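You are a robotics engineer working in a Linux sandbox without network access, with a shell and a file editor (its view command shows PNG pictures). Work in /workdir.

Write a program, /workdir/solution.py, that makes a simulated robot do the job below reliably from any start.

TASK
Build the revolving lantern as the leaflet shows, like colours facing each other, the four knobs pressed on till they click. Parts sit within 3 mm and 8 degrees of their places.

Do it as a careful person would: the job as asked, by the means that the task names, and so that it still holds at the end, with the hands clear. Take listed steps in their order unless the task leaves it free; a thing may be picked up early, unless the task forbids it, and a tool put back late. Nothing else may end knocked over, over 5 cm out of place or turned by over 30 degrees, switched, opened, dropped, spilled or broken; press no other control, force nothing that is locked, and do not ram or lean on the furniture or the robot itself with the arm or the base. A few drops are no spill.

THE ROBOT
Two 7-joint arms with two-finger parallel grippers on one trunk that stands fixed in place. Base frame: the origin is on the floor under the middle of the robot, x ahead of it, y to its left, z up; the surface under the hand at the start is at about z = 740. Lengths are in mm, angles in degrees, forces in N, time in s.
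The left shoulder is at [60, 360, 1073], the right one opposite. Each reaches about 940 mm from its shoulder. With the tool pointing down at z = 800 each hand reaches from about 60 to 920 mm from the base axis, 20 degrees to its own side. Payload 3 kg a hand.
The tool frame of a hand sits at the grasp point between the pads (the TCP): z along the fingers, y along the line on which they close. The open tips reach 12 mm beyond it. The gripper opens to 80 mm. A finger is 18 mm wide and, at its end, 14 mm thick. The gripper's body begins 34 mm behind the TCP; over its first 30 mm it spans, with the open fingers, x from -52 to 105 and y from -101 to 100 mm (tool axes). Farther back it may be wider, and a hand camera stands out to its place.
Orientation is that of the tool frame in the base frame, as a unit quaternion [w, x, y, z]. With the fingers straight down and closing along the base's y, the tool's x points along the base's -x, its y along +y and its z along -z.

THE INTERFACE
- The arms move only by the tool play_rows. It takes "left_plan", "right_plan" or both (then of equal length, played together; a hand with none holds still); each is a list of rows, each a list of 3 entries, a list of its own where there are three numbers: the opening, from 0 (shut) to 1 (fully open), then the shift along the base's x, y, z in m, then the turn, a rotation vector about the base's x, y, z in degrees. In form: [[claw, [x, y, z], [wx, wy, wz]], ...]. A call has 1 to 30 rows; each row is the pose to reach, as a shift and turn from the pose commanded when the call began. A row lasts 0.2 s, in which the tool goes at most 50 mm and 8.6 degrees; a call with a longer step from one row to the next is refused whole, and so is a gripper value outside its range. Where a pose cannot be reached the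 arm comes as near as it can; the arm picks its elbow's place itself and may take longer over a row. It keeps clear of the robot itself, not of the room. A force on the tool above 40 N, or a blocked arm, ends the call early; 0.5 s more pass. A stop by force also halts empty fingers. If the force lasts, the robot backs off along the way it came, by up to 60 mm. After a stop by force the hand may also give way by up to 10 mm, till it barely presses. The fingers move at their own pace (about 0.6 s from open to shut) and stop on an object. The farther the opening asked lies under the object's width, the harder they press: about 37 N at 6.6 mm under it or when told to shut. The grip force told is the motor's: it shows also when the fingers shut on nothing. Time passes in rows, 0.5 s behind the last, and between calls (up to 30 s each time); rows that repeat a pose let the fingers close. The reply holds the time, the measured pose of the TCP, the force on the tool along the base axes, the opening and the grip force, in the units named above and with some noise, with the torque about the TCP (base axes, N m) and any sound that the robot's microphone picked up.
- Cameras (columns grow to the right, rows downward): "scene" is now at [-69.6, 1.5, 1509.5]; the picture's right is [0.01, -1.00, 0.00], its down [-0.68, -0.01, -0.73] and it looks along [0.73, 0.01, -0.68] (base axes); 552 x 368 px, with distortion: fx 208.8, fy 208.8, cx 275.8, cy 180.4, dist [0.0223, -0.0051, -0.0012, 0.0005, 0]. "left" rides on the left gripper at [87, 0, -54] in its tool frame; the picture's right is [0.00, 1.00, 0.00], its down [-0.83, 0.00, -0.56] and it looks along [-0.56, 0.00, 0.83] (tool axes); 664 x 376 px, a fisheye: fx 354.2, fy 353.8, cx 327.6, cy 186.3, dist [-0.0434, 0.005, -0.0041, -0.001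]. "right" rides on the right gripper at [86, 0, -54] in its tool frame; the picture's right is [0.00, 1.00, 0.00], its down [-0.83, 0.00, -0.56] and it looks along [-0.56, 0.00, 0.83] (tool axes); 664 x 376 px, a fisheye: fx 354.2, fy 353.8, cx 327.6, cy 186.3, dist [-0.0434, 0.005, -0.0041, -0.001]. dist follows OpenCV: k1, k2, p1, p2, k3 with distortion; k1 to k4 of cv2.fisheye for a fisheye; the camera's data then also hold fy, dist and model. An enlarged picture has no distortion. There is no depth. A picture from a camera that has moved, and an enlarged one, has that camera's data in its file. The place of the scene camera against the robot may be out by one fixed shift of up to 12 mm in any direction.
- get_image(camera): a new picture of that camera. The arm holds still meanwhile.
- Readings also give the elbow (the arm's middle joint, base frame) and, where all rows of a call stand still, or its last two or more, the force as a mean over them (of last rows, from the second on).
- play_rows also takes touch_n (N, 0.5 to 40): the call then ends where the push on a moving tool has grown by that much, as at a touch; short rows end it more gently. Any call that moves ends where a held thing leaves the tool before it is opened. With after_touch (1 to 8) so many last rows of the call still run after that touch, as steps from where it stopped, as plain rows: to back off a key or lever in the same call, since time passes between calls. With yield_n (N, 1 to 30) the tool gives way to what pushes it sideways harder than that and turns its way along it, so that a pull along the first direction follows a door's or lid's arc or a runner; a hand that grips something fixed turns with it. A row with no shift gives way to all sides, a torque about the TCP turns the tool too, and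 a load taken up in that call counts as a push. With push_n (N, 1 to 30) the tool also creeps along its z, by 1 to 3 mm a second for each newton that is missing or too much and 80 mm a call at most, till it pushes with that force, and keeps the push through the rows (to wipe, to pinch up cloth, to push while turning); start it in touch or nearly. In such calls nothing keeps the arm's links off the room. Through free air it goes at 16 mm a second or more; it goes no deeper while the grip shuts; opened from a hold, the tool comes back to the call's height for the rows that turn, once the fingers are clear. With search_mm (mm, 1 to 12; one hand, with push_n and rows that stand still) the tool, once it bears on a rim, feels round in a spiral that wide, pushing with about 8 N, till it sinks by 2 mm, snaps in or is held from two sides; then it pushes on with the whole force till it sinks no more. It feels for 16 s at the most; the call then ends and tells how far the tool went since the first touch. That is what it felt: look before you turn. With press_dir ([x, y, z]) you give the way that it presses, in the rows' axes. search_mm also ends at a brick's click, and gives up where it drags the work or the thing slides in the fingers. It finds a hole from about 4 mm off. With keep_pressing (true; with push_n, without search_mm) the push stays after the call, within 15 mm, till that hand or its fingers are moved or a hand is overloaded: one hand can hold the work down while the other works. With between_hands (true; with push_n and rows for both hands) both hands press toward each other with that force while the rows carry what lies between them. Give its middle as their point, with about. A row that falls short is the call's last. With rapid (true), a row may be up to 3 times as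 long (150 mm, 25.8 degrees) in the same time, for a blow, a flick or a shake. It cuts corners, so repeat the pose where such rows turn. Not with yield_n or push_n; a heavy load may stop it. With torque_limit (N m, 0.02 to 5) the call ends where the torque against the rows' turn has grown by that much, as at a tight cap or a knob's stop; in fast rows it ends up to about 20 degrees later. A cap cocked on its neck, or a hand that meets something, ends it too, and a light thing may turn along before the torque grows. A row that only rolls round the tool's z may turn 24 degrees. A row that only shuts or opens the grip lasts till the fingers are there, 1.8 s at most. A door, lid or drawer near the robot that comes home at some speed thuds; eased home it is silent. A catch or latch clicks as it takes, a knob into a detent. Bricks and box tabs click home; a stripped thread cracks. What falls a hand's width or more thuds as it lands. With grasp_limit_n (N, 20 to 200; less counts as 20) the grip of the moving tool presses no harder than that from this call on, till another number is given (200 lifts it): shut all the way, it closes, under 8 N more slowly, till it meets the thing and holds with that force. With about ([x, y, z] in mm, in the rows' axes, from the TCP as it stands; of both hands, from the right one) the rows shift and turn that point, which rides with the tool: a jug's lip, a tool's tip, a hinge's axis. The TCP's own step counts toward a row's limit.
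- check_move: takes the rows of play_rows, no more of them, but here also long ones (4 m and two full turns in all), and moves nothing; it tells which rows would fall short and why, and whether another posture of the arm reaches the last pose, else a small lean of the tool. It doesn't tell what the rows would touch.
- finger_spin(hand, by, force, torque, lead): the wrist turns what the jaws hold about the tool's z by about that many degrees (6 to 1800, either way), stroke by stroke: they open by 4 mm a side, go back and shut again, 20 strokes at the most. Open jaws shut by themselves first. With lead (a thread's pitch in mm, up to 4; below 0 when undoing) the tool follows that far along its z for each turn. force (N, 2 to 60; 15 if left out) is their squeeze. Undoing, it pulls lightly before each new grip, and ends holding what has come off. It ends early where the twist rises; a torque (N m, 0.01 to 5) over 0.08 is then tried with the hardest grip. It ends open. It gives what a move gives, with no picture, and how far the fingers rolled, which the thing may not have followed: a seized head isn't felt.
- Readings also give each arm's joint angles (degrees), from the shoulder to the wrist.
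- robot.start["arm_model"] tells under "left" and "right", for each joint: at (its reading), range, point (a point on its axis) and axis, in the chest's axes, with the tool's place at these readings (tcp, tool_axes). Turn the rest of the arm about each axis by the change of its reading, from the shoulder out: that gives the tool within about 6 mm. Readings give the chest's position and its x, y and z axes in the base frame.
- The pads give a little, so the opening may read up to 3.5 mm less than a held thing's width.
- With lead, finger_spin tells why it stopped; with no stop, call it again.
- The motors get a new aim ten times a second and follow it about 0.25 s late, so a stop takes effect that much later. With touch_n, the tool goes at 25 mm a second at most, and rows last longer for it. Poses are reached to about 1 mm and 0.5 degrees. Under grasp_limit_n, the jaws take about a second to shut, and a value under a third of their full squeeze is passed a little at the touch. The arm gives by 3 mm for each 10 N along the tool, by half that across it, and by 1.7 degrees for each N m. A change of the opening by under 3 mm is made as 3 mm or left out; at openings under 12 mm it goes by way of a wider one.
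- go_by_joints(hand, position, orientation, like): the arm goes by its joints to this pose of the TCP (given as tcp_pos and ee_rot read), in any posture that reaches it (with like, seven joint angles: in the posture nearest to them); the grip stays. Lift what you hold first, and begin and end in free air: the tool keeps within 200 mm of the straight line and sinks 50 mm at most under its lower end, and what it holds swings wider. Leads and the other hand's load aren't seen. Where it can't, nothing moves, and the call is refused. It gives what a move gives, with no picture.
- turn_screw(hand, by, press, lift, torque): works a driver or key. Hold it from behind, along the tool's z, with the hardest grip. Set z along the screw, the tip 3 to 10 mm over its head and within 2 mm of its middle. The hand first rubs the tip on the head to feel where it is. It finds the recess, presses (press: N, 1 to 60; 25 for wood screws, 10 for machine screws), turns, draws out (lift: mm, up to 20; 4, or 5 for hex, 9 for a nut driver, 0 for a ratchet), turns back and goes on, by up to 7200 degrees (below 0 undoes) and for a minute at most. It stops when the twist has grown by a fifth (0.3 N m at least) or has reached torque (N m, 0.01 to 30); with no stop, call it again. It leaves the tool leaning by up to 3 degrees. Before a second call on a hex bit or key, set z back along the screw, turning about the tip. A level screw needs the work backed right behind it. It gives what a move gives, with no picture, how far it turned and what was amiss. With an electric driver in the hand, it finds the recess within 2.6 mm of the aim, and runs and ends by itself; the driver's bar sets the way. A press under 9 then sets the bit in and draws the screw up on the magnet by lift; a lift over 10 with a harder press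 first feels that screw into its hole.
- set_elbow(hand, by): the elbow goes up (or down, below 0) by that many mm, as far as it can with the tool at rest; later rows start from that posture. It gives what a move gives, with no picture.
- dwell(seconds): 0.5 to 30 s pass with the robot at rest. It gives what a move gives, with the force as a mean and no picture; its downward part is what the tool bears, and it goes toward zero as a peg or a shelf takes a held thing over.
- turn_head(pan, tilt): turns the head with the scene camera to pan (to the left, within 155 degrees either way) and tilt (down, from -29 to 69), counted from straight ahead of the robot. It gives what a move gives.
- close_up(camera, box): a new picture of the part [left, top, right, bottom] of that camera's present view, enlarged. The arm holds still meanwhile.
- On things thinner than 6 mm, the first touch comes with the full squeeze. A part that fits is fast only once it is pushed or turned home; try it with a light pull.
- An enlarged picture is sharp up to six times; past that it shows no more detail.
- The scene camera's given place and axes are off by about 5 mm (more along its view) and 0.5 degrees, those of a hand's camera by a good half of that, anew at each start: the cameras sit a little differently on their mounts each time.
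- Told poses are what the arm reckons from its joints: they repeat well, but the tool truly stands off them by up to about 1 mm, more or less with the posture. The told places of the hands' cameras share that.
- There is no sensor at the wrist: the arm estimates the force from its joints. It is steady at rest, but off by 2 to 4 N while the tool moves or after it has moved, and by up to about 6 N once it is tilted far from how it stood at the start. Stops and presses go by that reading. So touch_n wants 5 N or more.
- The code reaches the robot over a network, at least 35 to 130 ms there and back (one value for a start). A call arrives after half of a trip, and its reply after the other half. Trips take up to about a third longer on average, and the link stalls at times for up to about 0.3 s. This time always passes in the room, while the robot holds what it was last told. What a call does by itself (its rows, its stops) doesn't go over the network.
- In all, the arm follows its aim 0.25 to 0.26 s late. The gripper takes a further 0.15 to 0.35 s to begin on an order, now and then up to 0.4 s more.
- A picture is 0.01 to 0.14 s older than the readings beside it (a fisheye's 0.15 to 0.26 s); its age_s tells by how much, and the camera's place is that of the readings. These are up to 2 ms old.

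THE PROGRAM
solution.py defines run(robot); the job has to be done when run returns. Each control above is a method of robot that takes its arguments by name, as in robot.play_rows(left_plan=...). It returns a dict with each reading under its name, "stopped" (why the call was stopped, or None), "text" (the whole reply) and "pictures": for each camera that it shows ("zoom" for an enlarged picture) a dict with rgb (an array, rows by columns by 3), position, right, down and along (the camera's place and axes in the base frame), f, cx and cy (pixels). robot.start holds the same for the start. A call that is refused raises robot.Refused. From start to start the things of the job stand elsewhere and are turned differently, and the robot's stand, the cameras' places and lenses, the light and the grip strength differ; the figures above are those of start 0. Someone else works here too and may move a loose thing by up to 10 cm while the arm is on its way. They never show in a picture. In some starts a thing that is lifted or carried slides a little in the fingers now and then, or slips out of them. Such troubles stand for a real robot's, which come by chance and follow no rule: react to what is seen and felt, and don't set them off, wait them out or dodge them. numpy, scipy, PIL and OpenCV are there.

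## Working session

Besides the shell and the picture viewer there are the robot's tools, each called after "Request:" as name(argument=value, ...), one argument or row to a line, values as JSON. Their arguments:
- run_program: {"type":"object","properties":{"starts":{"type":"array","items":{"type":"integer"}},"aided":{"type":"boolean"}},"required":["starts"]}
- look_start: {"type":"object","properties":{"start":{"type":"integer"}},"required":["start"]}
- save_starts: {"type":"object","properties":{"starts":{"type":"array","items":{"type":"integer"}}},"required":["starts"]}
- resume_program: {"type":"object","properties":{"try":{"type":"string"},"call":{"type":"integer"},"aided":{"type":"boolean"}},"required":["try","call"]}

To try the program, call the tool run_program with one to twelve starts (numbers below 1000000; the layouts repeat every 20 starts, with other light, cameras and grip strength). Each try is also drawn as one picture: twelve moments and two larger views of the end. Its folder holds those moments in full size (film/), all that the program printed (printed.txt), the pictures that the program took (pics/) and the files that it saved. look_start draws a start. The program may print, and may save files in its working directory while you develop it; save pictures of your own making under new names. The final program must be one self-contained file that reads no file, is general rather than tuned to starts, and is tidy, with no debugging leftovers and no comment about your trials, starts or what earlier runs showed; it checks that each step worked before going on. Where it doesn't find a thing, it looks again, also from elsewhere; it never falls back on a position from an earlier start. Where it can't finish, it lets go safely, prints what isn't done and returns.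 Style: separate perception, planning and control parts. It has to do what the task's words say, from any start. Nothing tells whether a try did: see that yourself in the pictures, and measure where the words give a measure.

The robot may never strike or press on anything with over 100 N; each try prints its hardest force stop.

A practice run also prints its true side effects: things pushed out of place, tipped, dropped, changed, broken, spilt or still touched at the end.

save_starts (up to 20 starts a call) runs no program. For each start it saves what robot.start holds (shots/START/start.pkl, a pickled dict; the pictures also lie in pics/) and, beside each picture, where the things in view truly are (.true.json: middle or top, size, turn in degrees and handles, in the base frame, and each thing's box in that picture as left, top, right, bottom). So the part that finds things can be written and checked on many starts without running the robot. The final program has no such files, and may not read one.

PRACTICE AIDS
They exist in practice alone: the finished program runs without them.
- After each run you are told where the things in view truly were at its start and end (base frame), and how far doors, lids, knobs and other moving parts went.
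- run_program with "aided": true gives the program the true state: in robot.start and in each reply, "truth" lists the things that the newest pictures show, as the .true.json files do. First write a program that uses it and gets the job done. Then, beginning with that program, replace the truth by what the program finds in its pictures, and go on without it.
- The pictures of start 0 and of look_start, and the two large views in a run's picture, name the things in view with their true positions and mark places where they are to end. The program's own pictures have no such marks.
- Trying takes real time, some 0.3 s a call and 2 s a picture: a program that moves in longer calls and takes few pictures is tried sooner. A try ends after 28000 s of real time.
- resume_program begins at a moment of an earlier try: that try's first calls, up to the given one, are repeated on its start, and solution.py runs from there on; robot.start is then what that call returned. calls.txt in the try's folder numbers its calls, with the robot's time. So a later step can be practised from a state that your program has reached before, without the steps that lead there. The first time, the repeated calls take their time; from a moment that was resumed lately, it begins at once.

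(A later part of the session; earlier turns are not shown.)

```bash
cd /workdir && cat src/a_geometry.py src/b_parts.py
```

```text
import copy
import itertools
from dataclasses import dataclass, field

import cv2
import numpy as np
from scipy import ndimage, optimize
from scipy.spatial.transform import Rotation

# =============================================================================
# Geometry: poses are 4 x 4 matrices, lengths in mm, angles in degrees
# =============================================================================

UP = np.array([0.0, 0.0, 1.0])


def turn(vector):
    return Rotation.from_rotvec(vector, degrees=True).as_matrix()


def turn_between(start, end):
    """The rotation vector, in base axes, that takes one pose's axes to the other's."""
    return Rotation.from_matrix(end[:3, :3] @ start[:3, :3].T).as_rotvec(degrees=True)


def pose(position=(0, 0, 0), yaw=0.0, axes=None):
    matrix = np.eye(4)
    matrix[:3, :3] = turn([0, 0, yaw]) if axes is None else axes
    matrix[:3, 3] = position
    return matrix


def inverse(matrix):
    return pose(-matrix[:3, 3] @ matrix[:3, :3], axes=matrix[:3, :3].T)


def moved(matrix, points):
    return np.asarray(points, float) @ matrix[:3, :3].T + matrix[:3, 3]


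def shifted(matrix, shift):
    return pose(matrix[:3, 3] + shift, axes=matrix[:3, :3])


def raised(matrix, height):
    return shifted(matrix, height * UP)


def lengthwise(matrix, length):
    return shifted(matrix, length * matrix[:3, 2])


def small_motion(twist):
    return pose(twist[:3], axes=turn(twist[3:]))


def offset_between(start, end):
    return np.r_[end[:3, 3] - start[:3, 3], turn_between(start, end)]


def angle_between(start, end):
    return float(np.linalg.norm(turn_between(start, end)))


def blend(start, end, share):
    return pose(start[:3, 3] + share * (end[:3, 3] - start[:3, 3]),
                axes=turn(share * turn_between(start, end)) @ start[:3, :3])


def yaw_of(matrix):
    return bearing_of(matrix[:3, 0])


def tilt_of(matrix):
    return np.degrees(np.arccos(np.clip(matrix[2, 2], -1, 1)))


def bearing_of(vector):
    return np.degrees(np.arctan2(vector[1], vector[0]))


def leaning(angle):
    return pose(axes=turn([0, angle, 0]))


def levelled(matrix):
    """The pose rolled about its own z till its y lies level."""
    return pose(matrix[:3, 3], bearing_of(matrix[:3, 2])) @ leaning(tilt_of(matrix))


def lying(matrix):
    """The pose with its z and y level, its z pointing the same way as before."""
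    return pose(matrix[:3, 3], bearing_of(matrix[:3, 2])) @ leaning(90)


def wrapped(angle, period=360.0):
    return (angle + period / 2) % period - period / 2


def unit(vectors):
    return vectors / np.maximum(np.linalg.norm(vectors, axis=-1, keepdims=True), 1e-9)


def distance(first, second):
    return float(np.linalg.norm(first[:3, 3] - second[:3, 3]))


def tool_axes(yaw, pitch=0.0):
    """Fingers down, closing level; with pitch they lean toward `yaw`, away from the camera's side."""
    return turn([0, 0, yaw]) @ turn([0, -pitch, 0]) @ np.diag([-1.0, 1.0, -1.0])


class Mesh:
    """Triangles with a material each, and the edges between them."""

    def __init__(self, *pieces):
        self.pieces = pieces
        corners, triangles, materials = [], [], []
        for rings, material in pieces:
            count, sides = rings.shape[:2]
            index = sum(map(len, corners)) + np.arange(count * sides).reshape(count, sides)
            index = np.where(np.ptp(rings, axis=1).max(1, keepdims=True) < 1e-6, index[:, :1], index)
            after = np.roll(index, -1, axis=1)
            faces = np.concatenate([np.stack([index[:-1], after[:-1], after[1:]], -1),
                                    np.stack([index[:-1], after[1:], index[1:]], -1)]).reshape(-1, 3)
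            corners.append(rings.reshape(-1, 3))
            triangles.append(faces)
            materials += [material] * len(faces)
        self.corners = np.concatenate(corners)
        triangles = np.concatenate(triangles)
        a, b, c = self.corners[triangles].transpose(1, 0, 2)
        normals = np.cross(b - a, c - a)
        real = np.linalg.norm(normals, axis=1) > 1e-6
        self.triangles, self.normals = triangles[real], unit(normals[real])
        self.materials = np.array(materials)[real]
        self.edges, self.edge_faces = self._edges()
        self.centre = (self.corners.min(0) + self.corners.max(0)) / 2
        self.radius = np.linalg.norm(self.corners - self.centre, axis=1).max()

    def _edges(self):
        faces_of = {}
        for face, triangle in enumerate(self.triangles):
            for i, j in itertools.combinations(sorted(triangle), 2):
                faces_of.setdefault((i, j), []).append(face)
        bent = [(edge, (faces[0], faces[-1])) for edge, faces in faces_of.items()
                if len(faces) == 1 or self.normals[faces[0]] @ self.normals[faces[1]] < 0.9999]
        return np.array([edge for edge, _ in bent]), np.array([faces for _, faces in bent])


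def joined(bodies):
    """One mesh made of several (mesh, pose)."""
    return Mesh(*[(moved(at, rings), material) for mesh, at in bodies for rings, material in mesh.pieces])


def lathe(profile, material, at=(0, 0, 0), sides=24):
    """A turned piece; the (radius, height) profile runs upward along the outer side."""
    angles = np.arange(sides) * 2 * np.pi / sides
    rings = [np.c_[r * np.cos(angles), r * np.sin(angles), np.full(sides, z)] for r, z in profile]
    return np.array(rings) + at, material


def square_lathe(profile, material, at=(0, 0, 0)):
    rings = [[(h, -h, z), (h, h, z), (-h, h, z), (-h, -h, z)] for h, z in profile]
    return np.array(rings, float) + at, material


def block(low, high, material):
    low, high = np.array(low, float), np.array(high, float)
    rings, _ = square_lathe([(0, -1), (1, -1), (1, 1), (0, 1)], material)
    return rings * (high - low) / 2 + (high + low) / 2, material


# =============================================================================
# The kit: shapes of the parts, and where the leaflet puts them on the base
# =============================================================================

GREEN, RED, WOOD, BRASS, WHITE, STEEL, BLACK, BROWN, YELLOW, DARK = range(10)
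MATERIAL_COLOURS = [(0.39, 0.50, 0.43), (0.46, 0.15, 0.14), (0.55, 0.45, 0.26), (0.38, 0.31, 0.10),
                    (0.62, 0.62, 0.60), (0.45, 0.45, 0.45), (0.12, 0.12, 0.12), (0.36, 0.25, 0.15),
                    (0.68, 0.57, 0.18), (0.14, 0.11, 0.09)]

TABLE_Z = 740.0
CORNERS = ((1, 1), (1, -1), (-1, 1), (-1, -1))
BASE_HALF, BASE_FLOOR = 90.0, 22.0
ROD_OFFSET, ROD_TOP = 65.0, 167.0
RING_OFFSET, RING_TOP, BOSS_TOP, SOCKET_TOP = 36.0, 29.0, 36.0, 27.0
POST_LENGTH, PANEL_SIZE, TOP_PLATE, SPINDLE_LENGTH = 124.0, 116.0, 8.5, 93.0
POST_RACK_FLOOR, POST_PINS, SPINDLE_CUP = 12.0, (-54, 0, 54, 108), -108
PANEL_RACK_FLOOR, PANEL_SLOTS = 10.0, (-72, -24, 24, 72)


def ring(outer, inner, top, at, bore):
    """A brass ring on the base; its walls mirror the red floor."""
    return [lathe([(outer, BASE_FLOOR), (outer, top)], RED, at), lathe([(outer, top), (inner, top)], BRASS, at),
            lathe([(inner, top), (inner, BASE_FLOOR)], bore, at)]


def base_mesh():
    slab = [(0, 3), (87.5, 3), (89.3, 3.8), (90, 5.6), (90, 19.4), (89.3, 21.2), (87.5, 22), (0, 22)]
    pieces = [square_lathe(slab, RED)] + ring(11, 7.7, BOSS_TOP, (0, 0, 0), DARK)
    for side in (1, -1):
        pieces += ring(22, 20, RING_TOP, (0, side * RING_OFFSET, 0), RED)
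    for i, j in CORNERS:
        at = (i * ROD_OFFSET, j * ROD_OFFSET, 0)
        wall = [(13.6, BASE_FLOOR), (13.6, SOCKET_TOP), (11.6, SOCKET_TOP), (10.8, SOCKET_TOP - 1), (10.8, BASE_FLOOR)]
        rod = [(3, BASE_FLOOR), (3, ROD_TOP - 1.5), (1.7, ROD_TOP), (0, ROD_TOP)]
        pieces += [square_lathe(wall, RED, at), lathe(rod, STEEL, at, 12)]
    return Mesh(*pieces)


def post_mesh():
    ribs = [block((6.1 * i - 3.9, 6.1 * j - 3.9, 0), (6.1 * i + 3.9, 6.1 * j + 3.9, POST_LENGTH), WOOD)
            for i, j in CORNERS]
    bore = lathe([(0, -0.05), (3.45, -0.05), (3.45, POST_LENGTH + 0.05), (0, POST_LENGTH + 0.05)], DARK, sides=12)
    return Mesh(*ribs, block((-5.5, -5.5, 0), (5.5, 5.5, POST_LENGTH), WOOD), bore)


def panel_mesh(*colour):
    """A panel, with its coloured field where the colour is given."""
    half = PANEL_SIZE / 2
    return Mesh(block((-half, -1.5, 0), (half, 1.5, PANEL_SIZE), WOOD),
                *[block((-50, -1.55, half - 50), (50, 1.55, half + 50), material) for material in colour])


def top_mesh():
    frame = square_lathe([(52, 0), (77.8, 0), (77.8, TOP_PLATE), (52, TOP_PLATE), (52, 0)], RED)
    legs = [block((-6.8, y - 7.8, TOP_PLATE), (6.8, y + 7.8, 29), RED) for y in (63.6, -63.6)]
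    holes = [lathe([(4, TOP_PLATE + 0.05), (0, TOP_PLATE + 0.05)], DARK, (i * ROD_OFFSET, j * ROD_OFFSET, 0), 16)
             for i, j in CORNERS]
    return Mesh(frame, block((-6.8, -71.4, 28.6), (6.8, 71.4, 43.5), RED), *legs, *holes)


def wheel_mesh():
    """The drum, its vanes as a disc of no sure colour, and the hub."""
    return Mesh(lathe([(0, 0), (43.7, 0), (43.7, 38), (41.2, 38)], WHITE, sides=32),
                lathe([(41.2, 38), (41.2, 37), (0, 37)], STEEL, sides=32),
                lathe([(7.1, 37), (7.1, 59), (5, 62), (0, 62)], YELLOW, sides=16))


def post_rack_mesh():
    cup = lathe([(11.5, POST_RACK_FLOOR), (11.5, 22), (8.5, 22), (8.5, POST_RACK_FLOOR)], BROWN, (0, SPINDLE_CUP, 0))
    pins = [lathe([(3, POST_RACK_FLOOR), (3, 32), (0, 32)], STEEL, (0, y, 0), 8) for y in POST_PINS]
    return Mesh(block((-25, -138, 0), (25, 138, POST_RACK_FLOOR), BROWN), cup, *pins)


def panel_rack_mesh():
    walls = [block((-45, slot + y - 2.5, PANEL_RACK_FLOOR), (45, slot + y + 2.5, 33), BROWN)
             for slot in PANEL_SLOTS for y in (4.7, -4.7)]
    return Mesh(block((-45, -95, 0), (45, 95, PANEL_RACK_FLOOR), BROWN), *walls)


def finger_mesh(width):
    """The fingers in the tool frame, a little oversize, for telling what they hide."""
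    pieces = []
    for side in (1, -1):
        for inner, outer, low, high in ((0, 15.5, -7, 12.5), (7, 27, -36, -6)):
            y = sorted([side * (width / 2 + inner), side * (width / 2 + outer)])
            pieces.append(block((-10, y[0], low), (10, y[1], high), BLACK))
    return Mesh(*pieces)


HAND = Mesh(block((-23, -104, -126), (23, 104, -34), BLACK), block((-52, -17, -80), (-19, 17, -42), BLACK),
            block((76, -13, -78), (108, 13, -44), BLACK), block((19, -6, -96), (80, 6, -70), BLACK),
            lathe([(0, -260), (48, -260), (48, -104), (0, -104)], BLACK, sides=12))


@dataclass(eq=False)
class Kind:
    """A sort of part. Its frame stands upright with the origin in the middle of its underside."""
    name: str
    mesh: Mesh
    period: float = 0.0       # the turn about its axis after which it is the same; 0 for a round part
    width: float = 0.0        # across the jaws
    grips: tuple = ()         # places of the TCP in the part's frame, the best first
    pitches: tuple = ()       # leans of the tool, the best first
    entry: float = 0.0        # how far above its seat it first meets the lantern
    grip_yaw: float = 0.0
    squeeze: float = 200.0
    proud: float = 4.0        # how far above its seat it may stay when it is set in lightly
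    stations: tuple = ()      # (height, width) of the places where it is taken when it has fallen over
    rights: float = 0.0       # the lean from which it safely settles upright by itself

    @property
    def height(self):
        return self.mesh.corners[:, 2].max()

    @property
    def span(self):
        """How far it reaches out from its axis."""
        return np.linalg.norm(self.mesh.corners[:, :2], axis=1).max()

    @property
    def stands(self):
        """Whether it can be picked up and stood on the table."""
        return self.width > 4

    @property
    def opening(self):
        return max(self.width + 10, 16)

    def end_for_end(self, at):
        return at @ pose(self.mesh.centre) @ leaning(180) @ pose(-self.mesh.centre)

    def resting(self, at):
        """The pose moved up or down till the part touches the table."""
        return raised(at, TABLE_Z - moved(at, self.mesh.corners)[:, 2].min())


BASE = Kind("base", base_mesh(), 180, 22, ((0, 0, 37),), (0, 8, 15), grip_yaw=90)
LIGHT = Kind("tea light", Mesh(lathe([(0, 0), (18.1, 0), (18.1, 19), (0, 19)], WHITE),
                               lathe([(3, 19), (4.2, 24.3), (1, 33.5), (0, 33.5)], BRASS, sides=12)),
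             width=36, grips=((0, 0, 22),), pitches=(4, 8, 0, 15), entry=7, squeeze=25,
             stations=((17, 36), (10, 36)), rights=30)
SPINDLE = Kind("spindle", Mesh(lathe([(0, 0), (7, 0), (7, 29), (0, 29)], BRASS),
                               lathe([(2.2, 29), (2.2, 87), (0.7, 93), (0, 93)], STEEL, sides=12)),
               width=4.4, grips=((0, 0, 80), (0, 0, 86)), pitches=(15, 20, 8, 25, 0, 30, 35, 40, 45), entry=14,
               stations=((62, 4.4), (80, 4.4), (48, 4.4), (18, 14)))
WHEEL = Kind("shadow wheel", wheel_mesh(), width=14, grips=((0, 0, 56),), pitches=(0, 8, 15, 22), entry=15,
             stations=((56, 14),), rights=20)
POST = Kind("post", post_mesh(), 90, 20, ((0, 0, 117),), (20, 25, 15, 30, 10, 35, 40, 0, 45, -25, -35, -45),
            entry=145, proud=3.0, stations=((100, 20), (116, 20), (80, 20), (62, 20)))
PANEL, RED_PANEL, YELLOW_PANEL = (
    Kind(name, panel_mesh(*colour), 180, 3, ((0, 0, 106), (-20, 0, 106)),
         (15, 20, 10, 25, 30, 0, 35, -15, -25), entry=119, proud=8.0)
    for name, *colour in (("panel",), ("red panel", RED), ("yellow panel", YELLOW)))
PANELS = (RED_PANEL, YELLOW_PANEL)
TOP = Kind("top", top_mesh(), 180, 13.6, ((0, 0, 39),), (0, 10, 20, 30, -10, -20), entry=21, grip_yaw=90)
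KNOB = Kind("knob", Mesh(lathe([(3.4, 0), (8.5, 0), (8.5, 17.2), (4, 23), (0, 23)], BRASS),
                         lathe([(0, 0), (3.4, 0)], DARK)),
            width=17, grips=((0, 0, 18),), pitches=(0, 10, 20, -15, 27, -28), entry=12.5,
            stations=((16, 17), (9, 17)), rights=22)
POST_RACK = Kind("post rack", post_rack_mesh(), 360)
PANEL_RACK = Kind("panel rack", panel_rack_mesh(), 180)
LEAFLET = Kind("leaflet", Mesh(*[block((9.4 * k, -230, 17.6 * k), (9.4 * k + 10, 230, 17.6 * k + 17.6), WHITE)
                                 for k in range(15)]), 360)
LEAFLET_FOOT = Mesh(block((0, -214, 0), (1, 214, 40), WHITE), block((-30, -214, 0), (0, 214, 0.1), GREEN))
PATTERNED = [kind.mesh for kind in (LEAFLET, WHEEL, PANEL, *PANELS)]

RACK_CONTENTS = {
    POST_RACK: [(SPINDLE, pose((0, SPINDLE_CUP, POST_RACK_FLOOR)))]
    + [(POST, pose((0, y, POST_RACK_FLOOR))) for y in POST_PINS],
    PANEL_RACK: [(PANEL, pose((0, y, PANEL_RACK_FLOOR))) for y in PANEL_SLOTS]}

WHEEL_SEAT, KNOB_STROKE = 67.5, 2.0
SLIDE_ALLOWANCE = 20.0        # how far a part may have slid down in the fingers unnoticed
LIFTS = {SPINDLE: 25, POST: 70, RED_PANEL: 40, YELLOW_PANEL: 40}


def corner_seats(height):
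    return [pose((i * ROD_OFFSET, j * ROD_OFFSET, height)) for i, j in CORNERS]


# The leaflet's steps in their order; the base's y runs through its rings.
STEPS = (
    [(LIGHT, pose((0, side * RING_OFFSET, BASE_FLOOR))) for side in (-1, 1)]
    + [(SPINDLE, pose((0, 0, BASE_FLOOR))), (WHEEL, pose((0, 0, WHEEL_SEAT)))]
    + [(POST, seat) for seat in corner_seats(BASE_FLOOR)]
    + [(RED_PANEL, pose((side * ROD_OFFSET, 0, SOCKET_TOP), 90)) for side in (1, -1)]
    + [(YELLOW_PANEL, pose((0, side * ROD_OFFSET, SOCKET_TOP))) for side in (1, -1)]
    + [(TOP, pose((0, 0, BASE_FLOOR + POST_LENGTH)))]
    + [(KNOB, seat) for seat in corner_seats(BASE_FLOOR + POST_LENGTH + TOP_PLATE)])


def sits_at(kind, at, seat, slack=4.0):
    """Whether a part at `at` is in this seat, as far as its own symmetry lets one tell."""
    local = inverse(seat) @ at
    twist = wrapped(yaw_of(local), kind.period) if kind.period else 0
    return np.linalg.norm(local[:3, 3]) < slack and tilt_of(local) < 6 and abs(twist) < 10


@dataclass(eq=False)
class Thing:
    """A thing, with the pose where it was last known to be."""
    kind: Kind
    at: np.ndarray = field(default_factory=pose)
    lost: bool = False        # it has to be found again among the things that stand on the table
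    astray: bool = False      # it may lie anyhow and on anything
    held: bool = False
    rack: object = None       # the rack that it stands in
    misses: int = 0           # how often in a row something went wrong with it
    checked: bool = False     # of a built part: it was seen in its place
    clicked: bool = False

    @property
    def body(self):
        return self.kind.mesh, self.at

    @property
    def fallen(self):
        return tilt_of(self.at) > 8

    @property
    def top(self):
        return moved(self.at, self.kind.mesh.corners)[:, 2].max()

    def note_miss(self):
        """The part was not got hold of. It may only have been moved along the table, but not twice in a row."""
        self.misses += 1
        self.astray = self.misses > 1 or self.fallen


class Bench:
    """What is believed to stand where. The poses of the built parts are kept in the base's frame."""

    def __init__(self):
        self.base, self.built = Thing(BASE), []
        self.fixtures = [Thing(kind) for kind in (POST_RACK, PANEL_RACK, LEAFLET)]
        self.loose = [Thing(kind) for kind in (TOP, WHEEL, LIGHT, LIGHT, KNOB, KNOB, KNOB, KNOB)]
        self.loose += [Thing(kind, at, rack=rack)
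                       for rack in self.fixtures for kind, at in RACK_CONTENTS.get(rack.kind, [])]

    def pending(self):
        """The leaflet's steps that are still to do, in their order."""
        return [(kind, seat) for kind, seat in STEPS
                if not any(part.kind is kind and distance(part.at, seat) < 10 for part in self.built)]

    def due(self):
        """The kind of part that comes next, and its free seats."""
        pending = self.pending()
        return pending[0][0], [seat for kind, seat in pending if kind is pending[0][0]]

    def at_rest(self):
        """The loose parts whose places are known."""
        return [part for part in self.loose if not (part.held or part.astray)]

    def on_table(self):
        """The things that stand upright on the table by themselves, the large ones first."""
        things = self.fixtures + [part for part in self.at_rest()
                                  if not (part.rack or part.fallen) and part.at[2, 3] < TABLE_Z + 1]
        return [self.base] + sorted(things, key=lambda thing: (thing.kind is LEAFLET) - thing.kind.mesh.radius)

    def missing(self):
        return [thing for thing in self.on_table() if thing.lost]

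    def laden(self, thing):
        """The mesh of a thing together with the parts that stand on it."""
        riders = [part.body for part in self.built] if thing is self.base else [
            (part.kind.mesh, inverse(thing.at) @ part.at) for part in self.at_rest() if part.rack is thing]
        return joined([(thing.kind.mesh, pose())] + riders) if riders else thing.kind.mesh

    def relocate(self, thing, at):
        for part in self.loose:
            if part.rack is thing:
                part.at = at @ inverse(thing.at) @ part.at
        thing.at, thing.lost = at, False

    def build(self, part, seat, **state):
        self.loose.remove(part)
        self.built.append(Thing(part.kind, seat, **state))

    def niches(self, kind):
        """(pose, holder) for the free seats of the lantern and the places in the racks that suit such a part."""
        seats = [(self.base.at @ seat, self.base) for wanted, seat in self.pending() if wanted is kind]
        return seats + [(rack.at @ slot, rack) for rack in self.fixtures
                        for wanted, slot in RACK_CONTENTS.get(rack.kind, []) if wanted.height == kind.height]

    def settle(self, part, at):
        """Files a stray part that was found at `at`: as built, as racked, or as standing or lying about."""
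        kind = part.kind
        if kind in (POST, *PANELS) and at[2, 2] < 0:
            at = kind.end_for_end(at)
        part.at, part.rack, part.astray, part.lost = at, None, False, False
        for niche, holder in self.niches(kind):
            if holder is self.base and sits_at(kind, at, niche):
                self.build(part, inverse(holder.at) @ niche, checked=True)
                return
            if holder is not self.base and distance(at, niche) < 8 and not part.fallen:
                part.at, part.rack = raised(at, niche[2, 3] - at[2, 3]), holder
                return
        for tilt, rest in ((0, pose(at[:3, 3], yaw_of(at))), (90, lying(at))):
            if abs(tilt_of(at) - tilt) < 300 / (kind.height + 10) and distance(kind.resting(rest), rest) < 3:
                part.at = kind.resting(rest)

    def imagine(self, site=None, gone=(), new=(), built=()):
        """The bench as it would be after some changes."""
        other = copy.copy(self)
        other.base = self.base if site is None else Thing(BASE, site)
        other.loose = [part for part in self.loose if part not in gone] + list(new)
        other.built = self.built + list(built)
        return other

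    def lantern(self, without=None):
        parts = [part for part in self.built if part is not without]
        return [self.base.body] + [(part.kind.mesh, self.base.at @ part.at) for part in parts]

    def surroundings(self, without=None):
        return [thing.body for thing in self.fixtures + self.at_rest() if thing is not without]

    def bodies(self, without=None):
        return self.lantern(without) + self.surroundings(without)
```

```bash
cd /workdir && cat src/c_vision.py
```

```text
# =============================================================================
# Perception: pictures, and fitting the parts' shapes to the edges in them
# =============================================================================

def tones(rgb):
    """Two hue features and a faint brightness feature of balanced colours."""
    total = rgb.sum(-1) + 0.08
    return np.stack([(rgb[..., 0] - rgb[..., 1]) / total, (rgb[..., 1] - rgb[..., 2]) / total,
                     0.06 * np.log(total)], -1)


MATERIAL_TONES = tones(np.array(MATERIAL_COLOURS))


class View:
    """An enlarged picture with balanced colours.

    `camera` has the axes right, down and along; `tool` is the hand that carried it; `blinds` are the hands in view.
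    """

    def __init__(self, picture, gains):
        self.rgb = np.asarray(picture["rgb"], np.float32)[..., :3] * np.asarray(gains, np.float32) / 255
        self.told = camera_pose(picture)
        self.camera = self.told
        self.focal, self.centre = picture["f"], np.array([picture["cx"], picture["cy"]])
        self.size = np.array(self.rgb.shape[1::-1])
        self.tool, self.blinds = None, []

    @property
    def eye(self):
        return self.camera[:3, 3]

    def project(self, points):
        local = moved(inverse(self.camera), points)
        return self.centre + self.focal * local[..., :2] / np.maximum(local[..., 2:], 1.0)

    def depth(self, points):
        return (points - self.eye) @ self.camera[:3, 2]

    def rays(self, pixels):
        flat = (np.asarray(pixels, float) - self.centre) / self.focal
        return np.concatenate([flat, np.ones_like(flat[..., :1])], -1) @ self.camera[:3, :3].T

    def on_level(self, pixels, height):
        rays = self.rays(pixels)
        return self.eye + rays * (height - self.eye[2]) / np.minimum(rays[..., 2:], -1e-3)

    def shows(self, points, margin=0.0):
        pixels = self.project(points)
        return np.all((pixels >= margin) & (pixels <= self.size - 1 - margin), -1) & (self.depth(points) > 10)

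    def colours(self, pixels):
        flat = np.asarray(pixels, np.float32).reshape(len(pixels), -1, 2)
        colours = cv2.remap(self.rgb, flat, None, cv2.INTER_LINEAR, borderMode=cv2.BORDER_REPLICATE)
        return colours.reshape(np.shape(pixels)[:-1] + (3,))


def camera_pose(picture):
    axes = np.array([picture["right"], picture["down"], picture["along"]], float).T
    return pose(picture["position"], axes=Rotation.from_matrix(axes).as_matrix())


class Sight:
    """Casts rays from a view into a list of (mesh, pose)."""

    def __init__(self, view, bodies):
        self.view = view
        corners = np.concatenate([moved(at, mesh.corners)[mesh.triangles] for mesh, at in bodies])
        normals = np.concatenate([mesh.normals @ at[:3, :3].T for mesh, at in bodies])
        materials = np.concatenate([mesh.materials for mesh, _ in bodies])
        owners = np.concatenate([np.full(len(mesh.triangles), k) for k, (mesh, _) in enumerate(bodies)])
        pixels = view.project(corners)
        offsets = np.einsum("ij,ij->i", corners[:, 0] - view.eye, normals)
        keep = ((offsets < 0) & (view.depth(corners).max(1) > 5)
                & np.all((pixels.max(1) >= 0) & (pixels.min(1) <= view.size), -1))
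        spokes = unit(corners[keep] - view.eye)
        self.walls = np.cross(spokes, np.roll(spokes, -1, axis=1)).transpose(1, 2, 0).astype(np.float32)
        self.offsets, self.normals = offsets[keep], normals[keep]
        self.materials, self.owners = materials[keep], owners[keep]

    def cast(self, pixels):
        """Depth, material, normal and body of what each pixel shows; the table where nothing is hit."""
        rays = self.view.rays(pixels)
        count = len(rays)
        depth, material = np.full(count, 1e6), np.full(count, GREEN)
        normal, owner = np.tile(UP, (count, 1)), np.full(count, -1)
        ray, face = np.nonzero(np.all(rays.astype(np.float32) @ self.walls <= 0, axis=0))
        reach = self.offsets[face] / np.minimum(np.einsum("ij,ij->i", rays[ray], self.normals[face]), -1e-9)
        order = np.argsort(-reach)
        ray, face = ray[order], face[order]
        depth[ray], material[ray] = reach[order], self.materials[face]
        normal[ray], owner[ray] = self.normals[face], self.owners[face]
        return depth, material, normal, owner


class Outline:
    """Points on the edges of a mesh that a view should show, each with the change of tone across it."""

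    def __init__(self, view, mesh, at, others=(), count=450):
        self.view = view
        edge, share = self._spread(view, mesh, at, count)
        ends = mesh.corners[mesh.edges[edge]]
        local = ends[:, 0] + share[:, None] * (ends[:, 1] - ends[:, 0])
        points = moved(at, local)
        pixels = view.project(points)
        along = unit(view.project(moved(at, local + 0.1 * unit(ends[:, 1] - ends[:, 0]))) - pixels)
        across = np.c_[-along[:, 1], along[:, 0]]
        sight = Sight(view, [(mesh, at), *others, *view.blinds])
        _, near_material, near_normal, near_owner = sight.cast(pixels - 1.2 * across)
        _, far_material, far_normal, far_owner = sight.cast(pixels + 1.2 * across)
        visible = (sight.cast(pixels)[0] > view.depth(points) - 1.0) & ((near_owner == 0) | (far_owner == 0))
        for side in (-7, 7):
            visible &= sight.cast(pixels + side * across)[1] != BLACK
        contrast = MATERIAL_TONES[far_material] - MATERIAL_TONES[near_material]
        coloured = (np.linalg.norm(contrast, axis=1) > 0.07) & (near_material != STEEL) & (far_material != STEEL)
        shaded = (near_material != far_material) | (np.einsum("ij,ij->i", near_normal, far_normal) < 0.7)
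        keep = visible & (coloured | shaded) & view.shows(points, 6)
        self.edge, self.share = edge[keep], share[keep]
        self.local, self.pixels = local[keep], pixels[keep]
        self.along, self.across = along[keep], across[keep]
        self.contrast, self.coloured = contrast[keep], coloured[keep]
        self.points = points[keep]
        self.scale = view.focal / view.depth(self.points)

    @staticmethod
    def _spread(view, mesh, at, count):
        """Evenly spaced places on the silhouette and on the sharp edges that face the camera."""
        ends = mesh.corners[mesh.edges]
        normals = mesh.normals[mesh.edge_faces]
        facing = np.einsum("ikj,ij->ik", normals, moved(inverse(at), view.eye) - ends[:, 0]) > 0
        sharp = np.einsum("ij,ij->i", normals[:, 0], normals[:, 1]) < 0.7
        sharp |= mesh.edge_faces[:, 0] == mesh.edge_faces[:, 1]
        chosen = np.flatnonzero((facing[:, 0] != facing[:, 1]) | (sharp & facing[:, 0]))
        pixels = np.clip(view.project(moved(at, ends[chosen])), -view.size, 2 * view.size)
        lengths = np.linalg.norm(pixels[:, 1] - pixels[:, 0], axis=1) + 1e-6
        marks = np.cumsum(lengths)
        places = np.arange(2.0, marks[-1], max(3.0, marks[-1] / (2 * count)))
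        which = np.searchsorted(marks, places)
        return chosen[which], 1 - (marks[which] - places) / lengths[which]

    def __len__(self):
        return len(self.pixels)

    def scan(self, reach):
        """Measures, out to `reach` mm across every point, how much the picture looks like its edge."""
        half = int(np.clip(reach * self.scale.max(), 4, 160)) + 4
        self.offsets = np.arange(-half, half + 1.0)
        self.reach = np.clip(reach * self.scale, 3, half - 4)
        grid = (self.pixels[:, None, None] + self.offsets[:, None, None] * self.across[:, None, None]
                + np.arange(-2.0, 3)[:, None] * self.along[:, None, None])
        colours = self.view.colours(grid).mean(2)
        change = ndimage.gaussian_filter1d(tones(colours), 1.3, axis=1, order=1) * 4.5
        size = np.linalg.norm(self.contrast, axis=1)[:, None]
        by_hue = np.einsum("ijk,ik->ij", change, unit(self.contrast)) / np.maximum(size, 0.07)
        by_shade = np.linalg.norm(change * [1, 1, 3], axis=2) / 0.1
        self.response = np.where(self.coloured[:, None], by_hue, by_shade).clip(0)
        self.slope = np.linalg.norm(ndimage.gaussian_filter1d(colours, 1.0, axis=1, order=1), axis=2)
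        return self

    def matches(self):
        """Where each edge was found, in pixels, and how far that is to be trusted."""
        rows = np.arange(len(self))
        peak = self.response >= ndimage.maximum_filter1d(self.response, 3, axis=1)
        away = np.abs(self.offsets) / self.reach[:, None]
        merit = np.where(peak & (away <= 1), np.minimum(self.response, 0.8) * (1 - 0.6 * away), 0)
        best = merit.argmax(1).clip(2, len(self.offsets) - 3)
        trust = np.where(merit.max(1) > 0, np.clip((self.response[rows, best] - 0.2) / 0.3, 0, 1), 0)
        best = best - 1 + self.slope[rows[:, None], best[:, None] + [-1, 0, 1]].argmax(1)
        before, here, after = (self.slope[rows, best + step] for step in (-1, 0, 1))
        finer = np.clip(0.5 * (after - before) / np.maximum(2 * here - before - after, 1e-6), -0.7, 0.7)
        found = self.pixels + (self.offsets[best] + finer)[:, None] * self.across
        return found, trust * np.where(self.coloured, 1.0, 0.4)

    def misses(self, at, found):
        return np.einsum("ij,ij->i", found - self.view.project(moved(at, self.local)), self.across)

    def levers(self, frame):
        """How many pixels each edge moves per mm and degree that the mesh moves in `frame`."""
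        view = self.view
        slant = np.einsum("ij,ij->i", self.across, (self.pixels - view.centre) / view.focal)
        push = self.scale[:, None] * np.c_[self.across, -slant] @ view.camera[:3, :3].T
        moment = np.radians(np.cross(self.points - frame[:3, 3], push))
        return np.c_[push @ frame[:3, :3], moment @ frame[:3, :3]]


def firm_weights(outline, misses, trust, tolerance):
    """Least-squares weights that ignore edges found farther off than about `tolerance` mm."""
    limit = np.maximum(tolerance * outline.scale, 1.0)
    noise = np.hypot(0.5, 0.05 * outline.scale)
    return trust / (1 + (misses / limit) ** 2) ** 2 / noise ** 2 * min(1.0, 40 / len(outline))


@dataclass
class Fit:
    at: np.ndarray
    covariance: np.ndarray
    support: float = 0.0      # the share of the telling edge points that were found where they should be


def best_twist(outlines, frame, spread, generator):
    """Searches the motions within `spread` for the one that lays the most edges on strong responses."""
    levers = [outline.levers(frame) for outline in outlines]
    centres, width = np.zeros((1, 6)), spread.copy()
    for _ in range(5):
        twists = np.concatenate([centres, centres[generator.integers(len(centres), size=700)]
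                                 + generator.normal(size=(700, 6)) * width])
        scores = -0.004 * np.sum((twists / spread) ** 2, axis=1)
        for outline, lever in zip(outlines, levers):
            blur = max(0.3 * np.median(np.linalg.norm(lever * width, axis=1)), 0.6)
            weight = np.where(outline.coloured, 1.0, 0.3)
            merit = ndimage.maximum_filter1d(np.minimum(outline.response, 0.7), 2 * int(blur) + 1, axis=1)
            merit = ndimage.gaussian_filter1d(merit, blur / 2, axis=1) * (weight / weight.sum())[:, None]
            columns = np.rint(twists @ lever.T - outline.offsets[0]).astype(int).clip(0, len(outline.offsets) - 1)
            scores += merit[np.arange(len(outline)), columns].sum(1) / len(outlines)
        centres, width = twists[np.argsort(-scores)[:25]], width * 0.5
    return centres[0]


def fit_pose(views, mesh, guess, spread, frame=None, others=()):
    """Fits a mesh to the views. `spread` tells how far it may have moved along and about `frame`'s axes."""
    frame = pose(guess[:3, 3]) if frame is None else frame
    spread = np.maximum(np.array(spread, float), 1e-3)
    leeway = max(spread[:3].max(), np.radians(spread[3:].max()) * mesh.radius)
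    twist, generator = np.zeros(6), np.random.default_rng(0)

    def placed():
        return frame @ small_motion(twist) @ inverse(frame) @ guess

    def scanned(reach):
        outlines = [Outline(view, mesh, placed(), others) for view in views]
        return [outline.scan(reach) for outline in outlines if len(outline) >= 12]

    share = 1.0
    while share == 1.0 or share * leeway > 1.5:
        outlines = scanned(3 * leeway * share)
        if not outlines:
            return Fit(guess, np.diag(spread ** 2))
        twist += best_twist(outlines, frame @ small_motion(twist), spread * share, generator)
        share *= 0.3
    for reach in (1.6, 0.9, 0.6):
        outlines = scanned(reach)
        if not outlines:
            return Fit(guess, np.diag(spread ** 2))
        matches = [outline.matches() for outline in outlines]
        levers = [outline.levers(frame @ small_motion(twist)) for outline in outlines]
        for _ in range(4):
            information, pull, agreed = np.diag(spread ** -2.0), -twist / spread ** 2, []
            for outline, (found, trust), lever in zip(outlines, matches, levers):
                misses = outline.misses(placed(), found)
                weights = firm_weights(outline, misses, trust, 0.4 * reach)
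                information += lever.T @ (weights[:, None] * lever)
                pull += lever.T @ (weights * misses)
                close = np.abs(misses) < np.maximum(0.7 * outline.scale, 1.3)
                agreed.append((close & (trust > 0.1))[outline.coloured])
            twist += np.linalg.solve(information, pull)
    agreed = np.concatenate(agreed)
    return Fit(placed(), np.linalg.inv(information), float(agreed.sum() / max(len(agreed), 20)))
```

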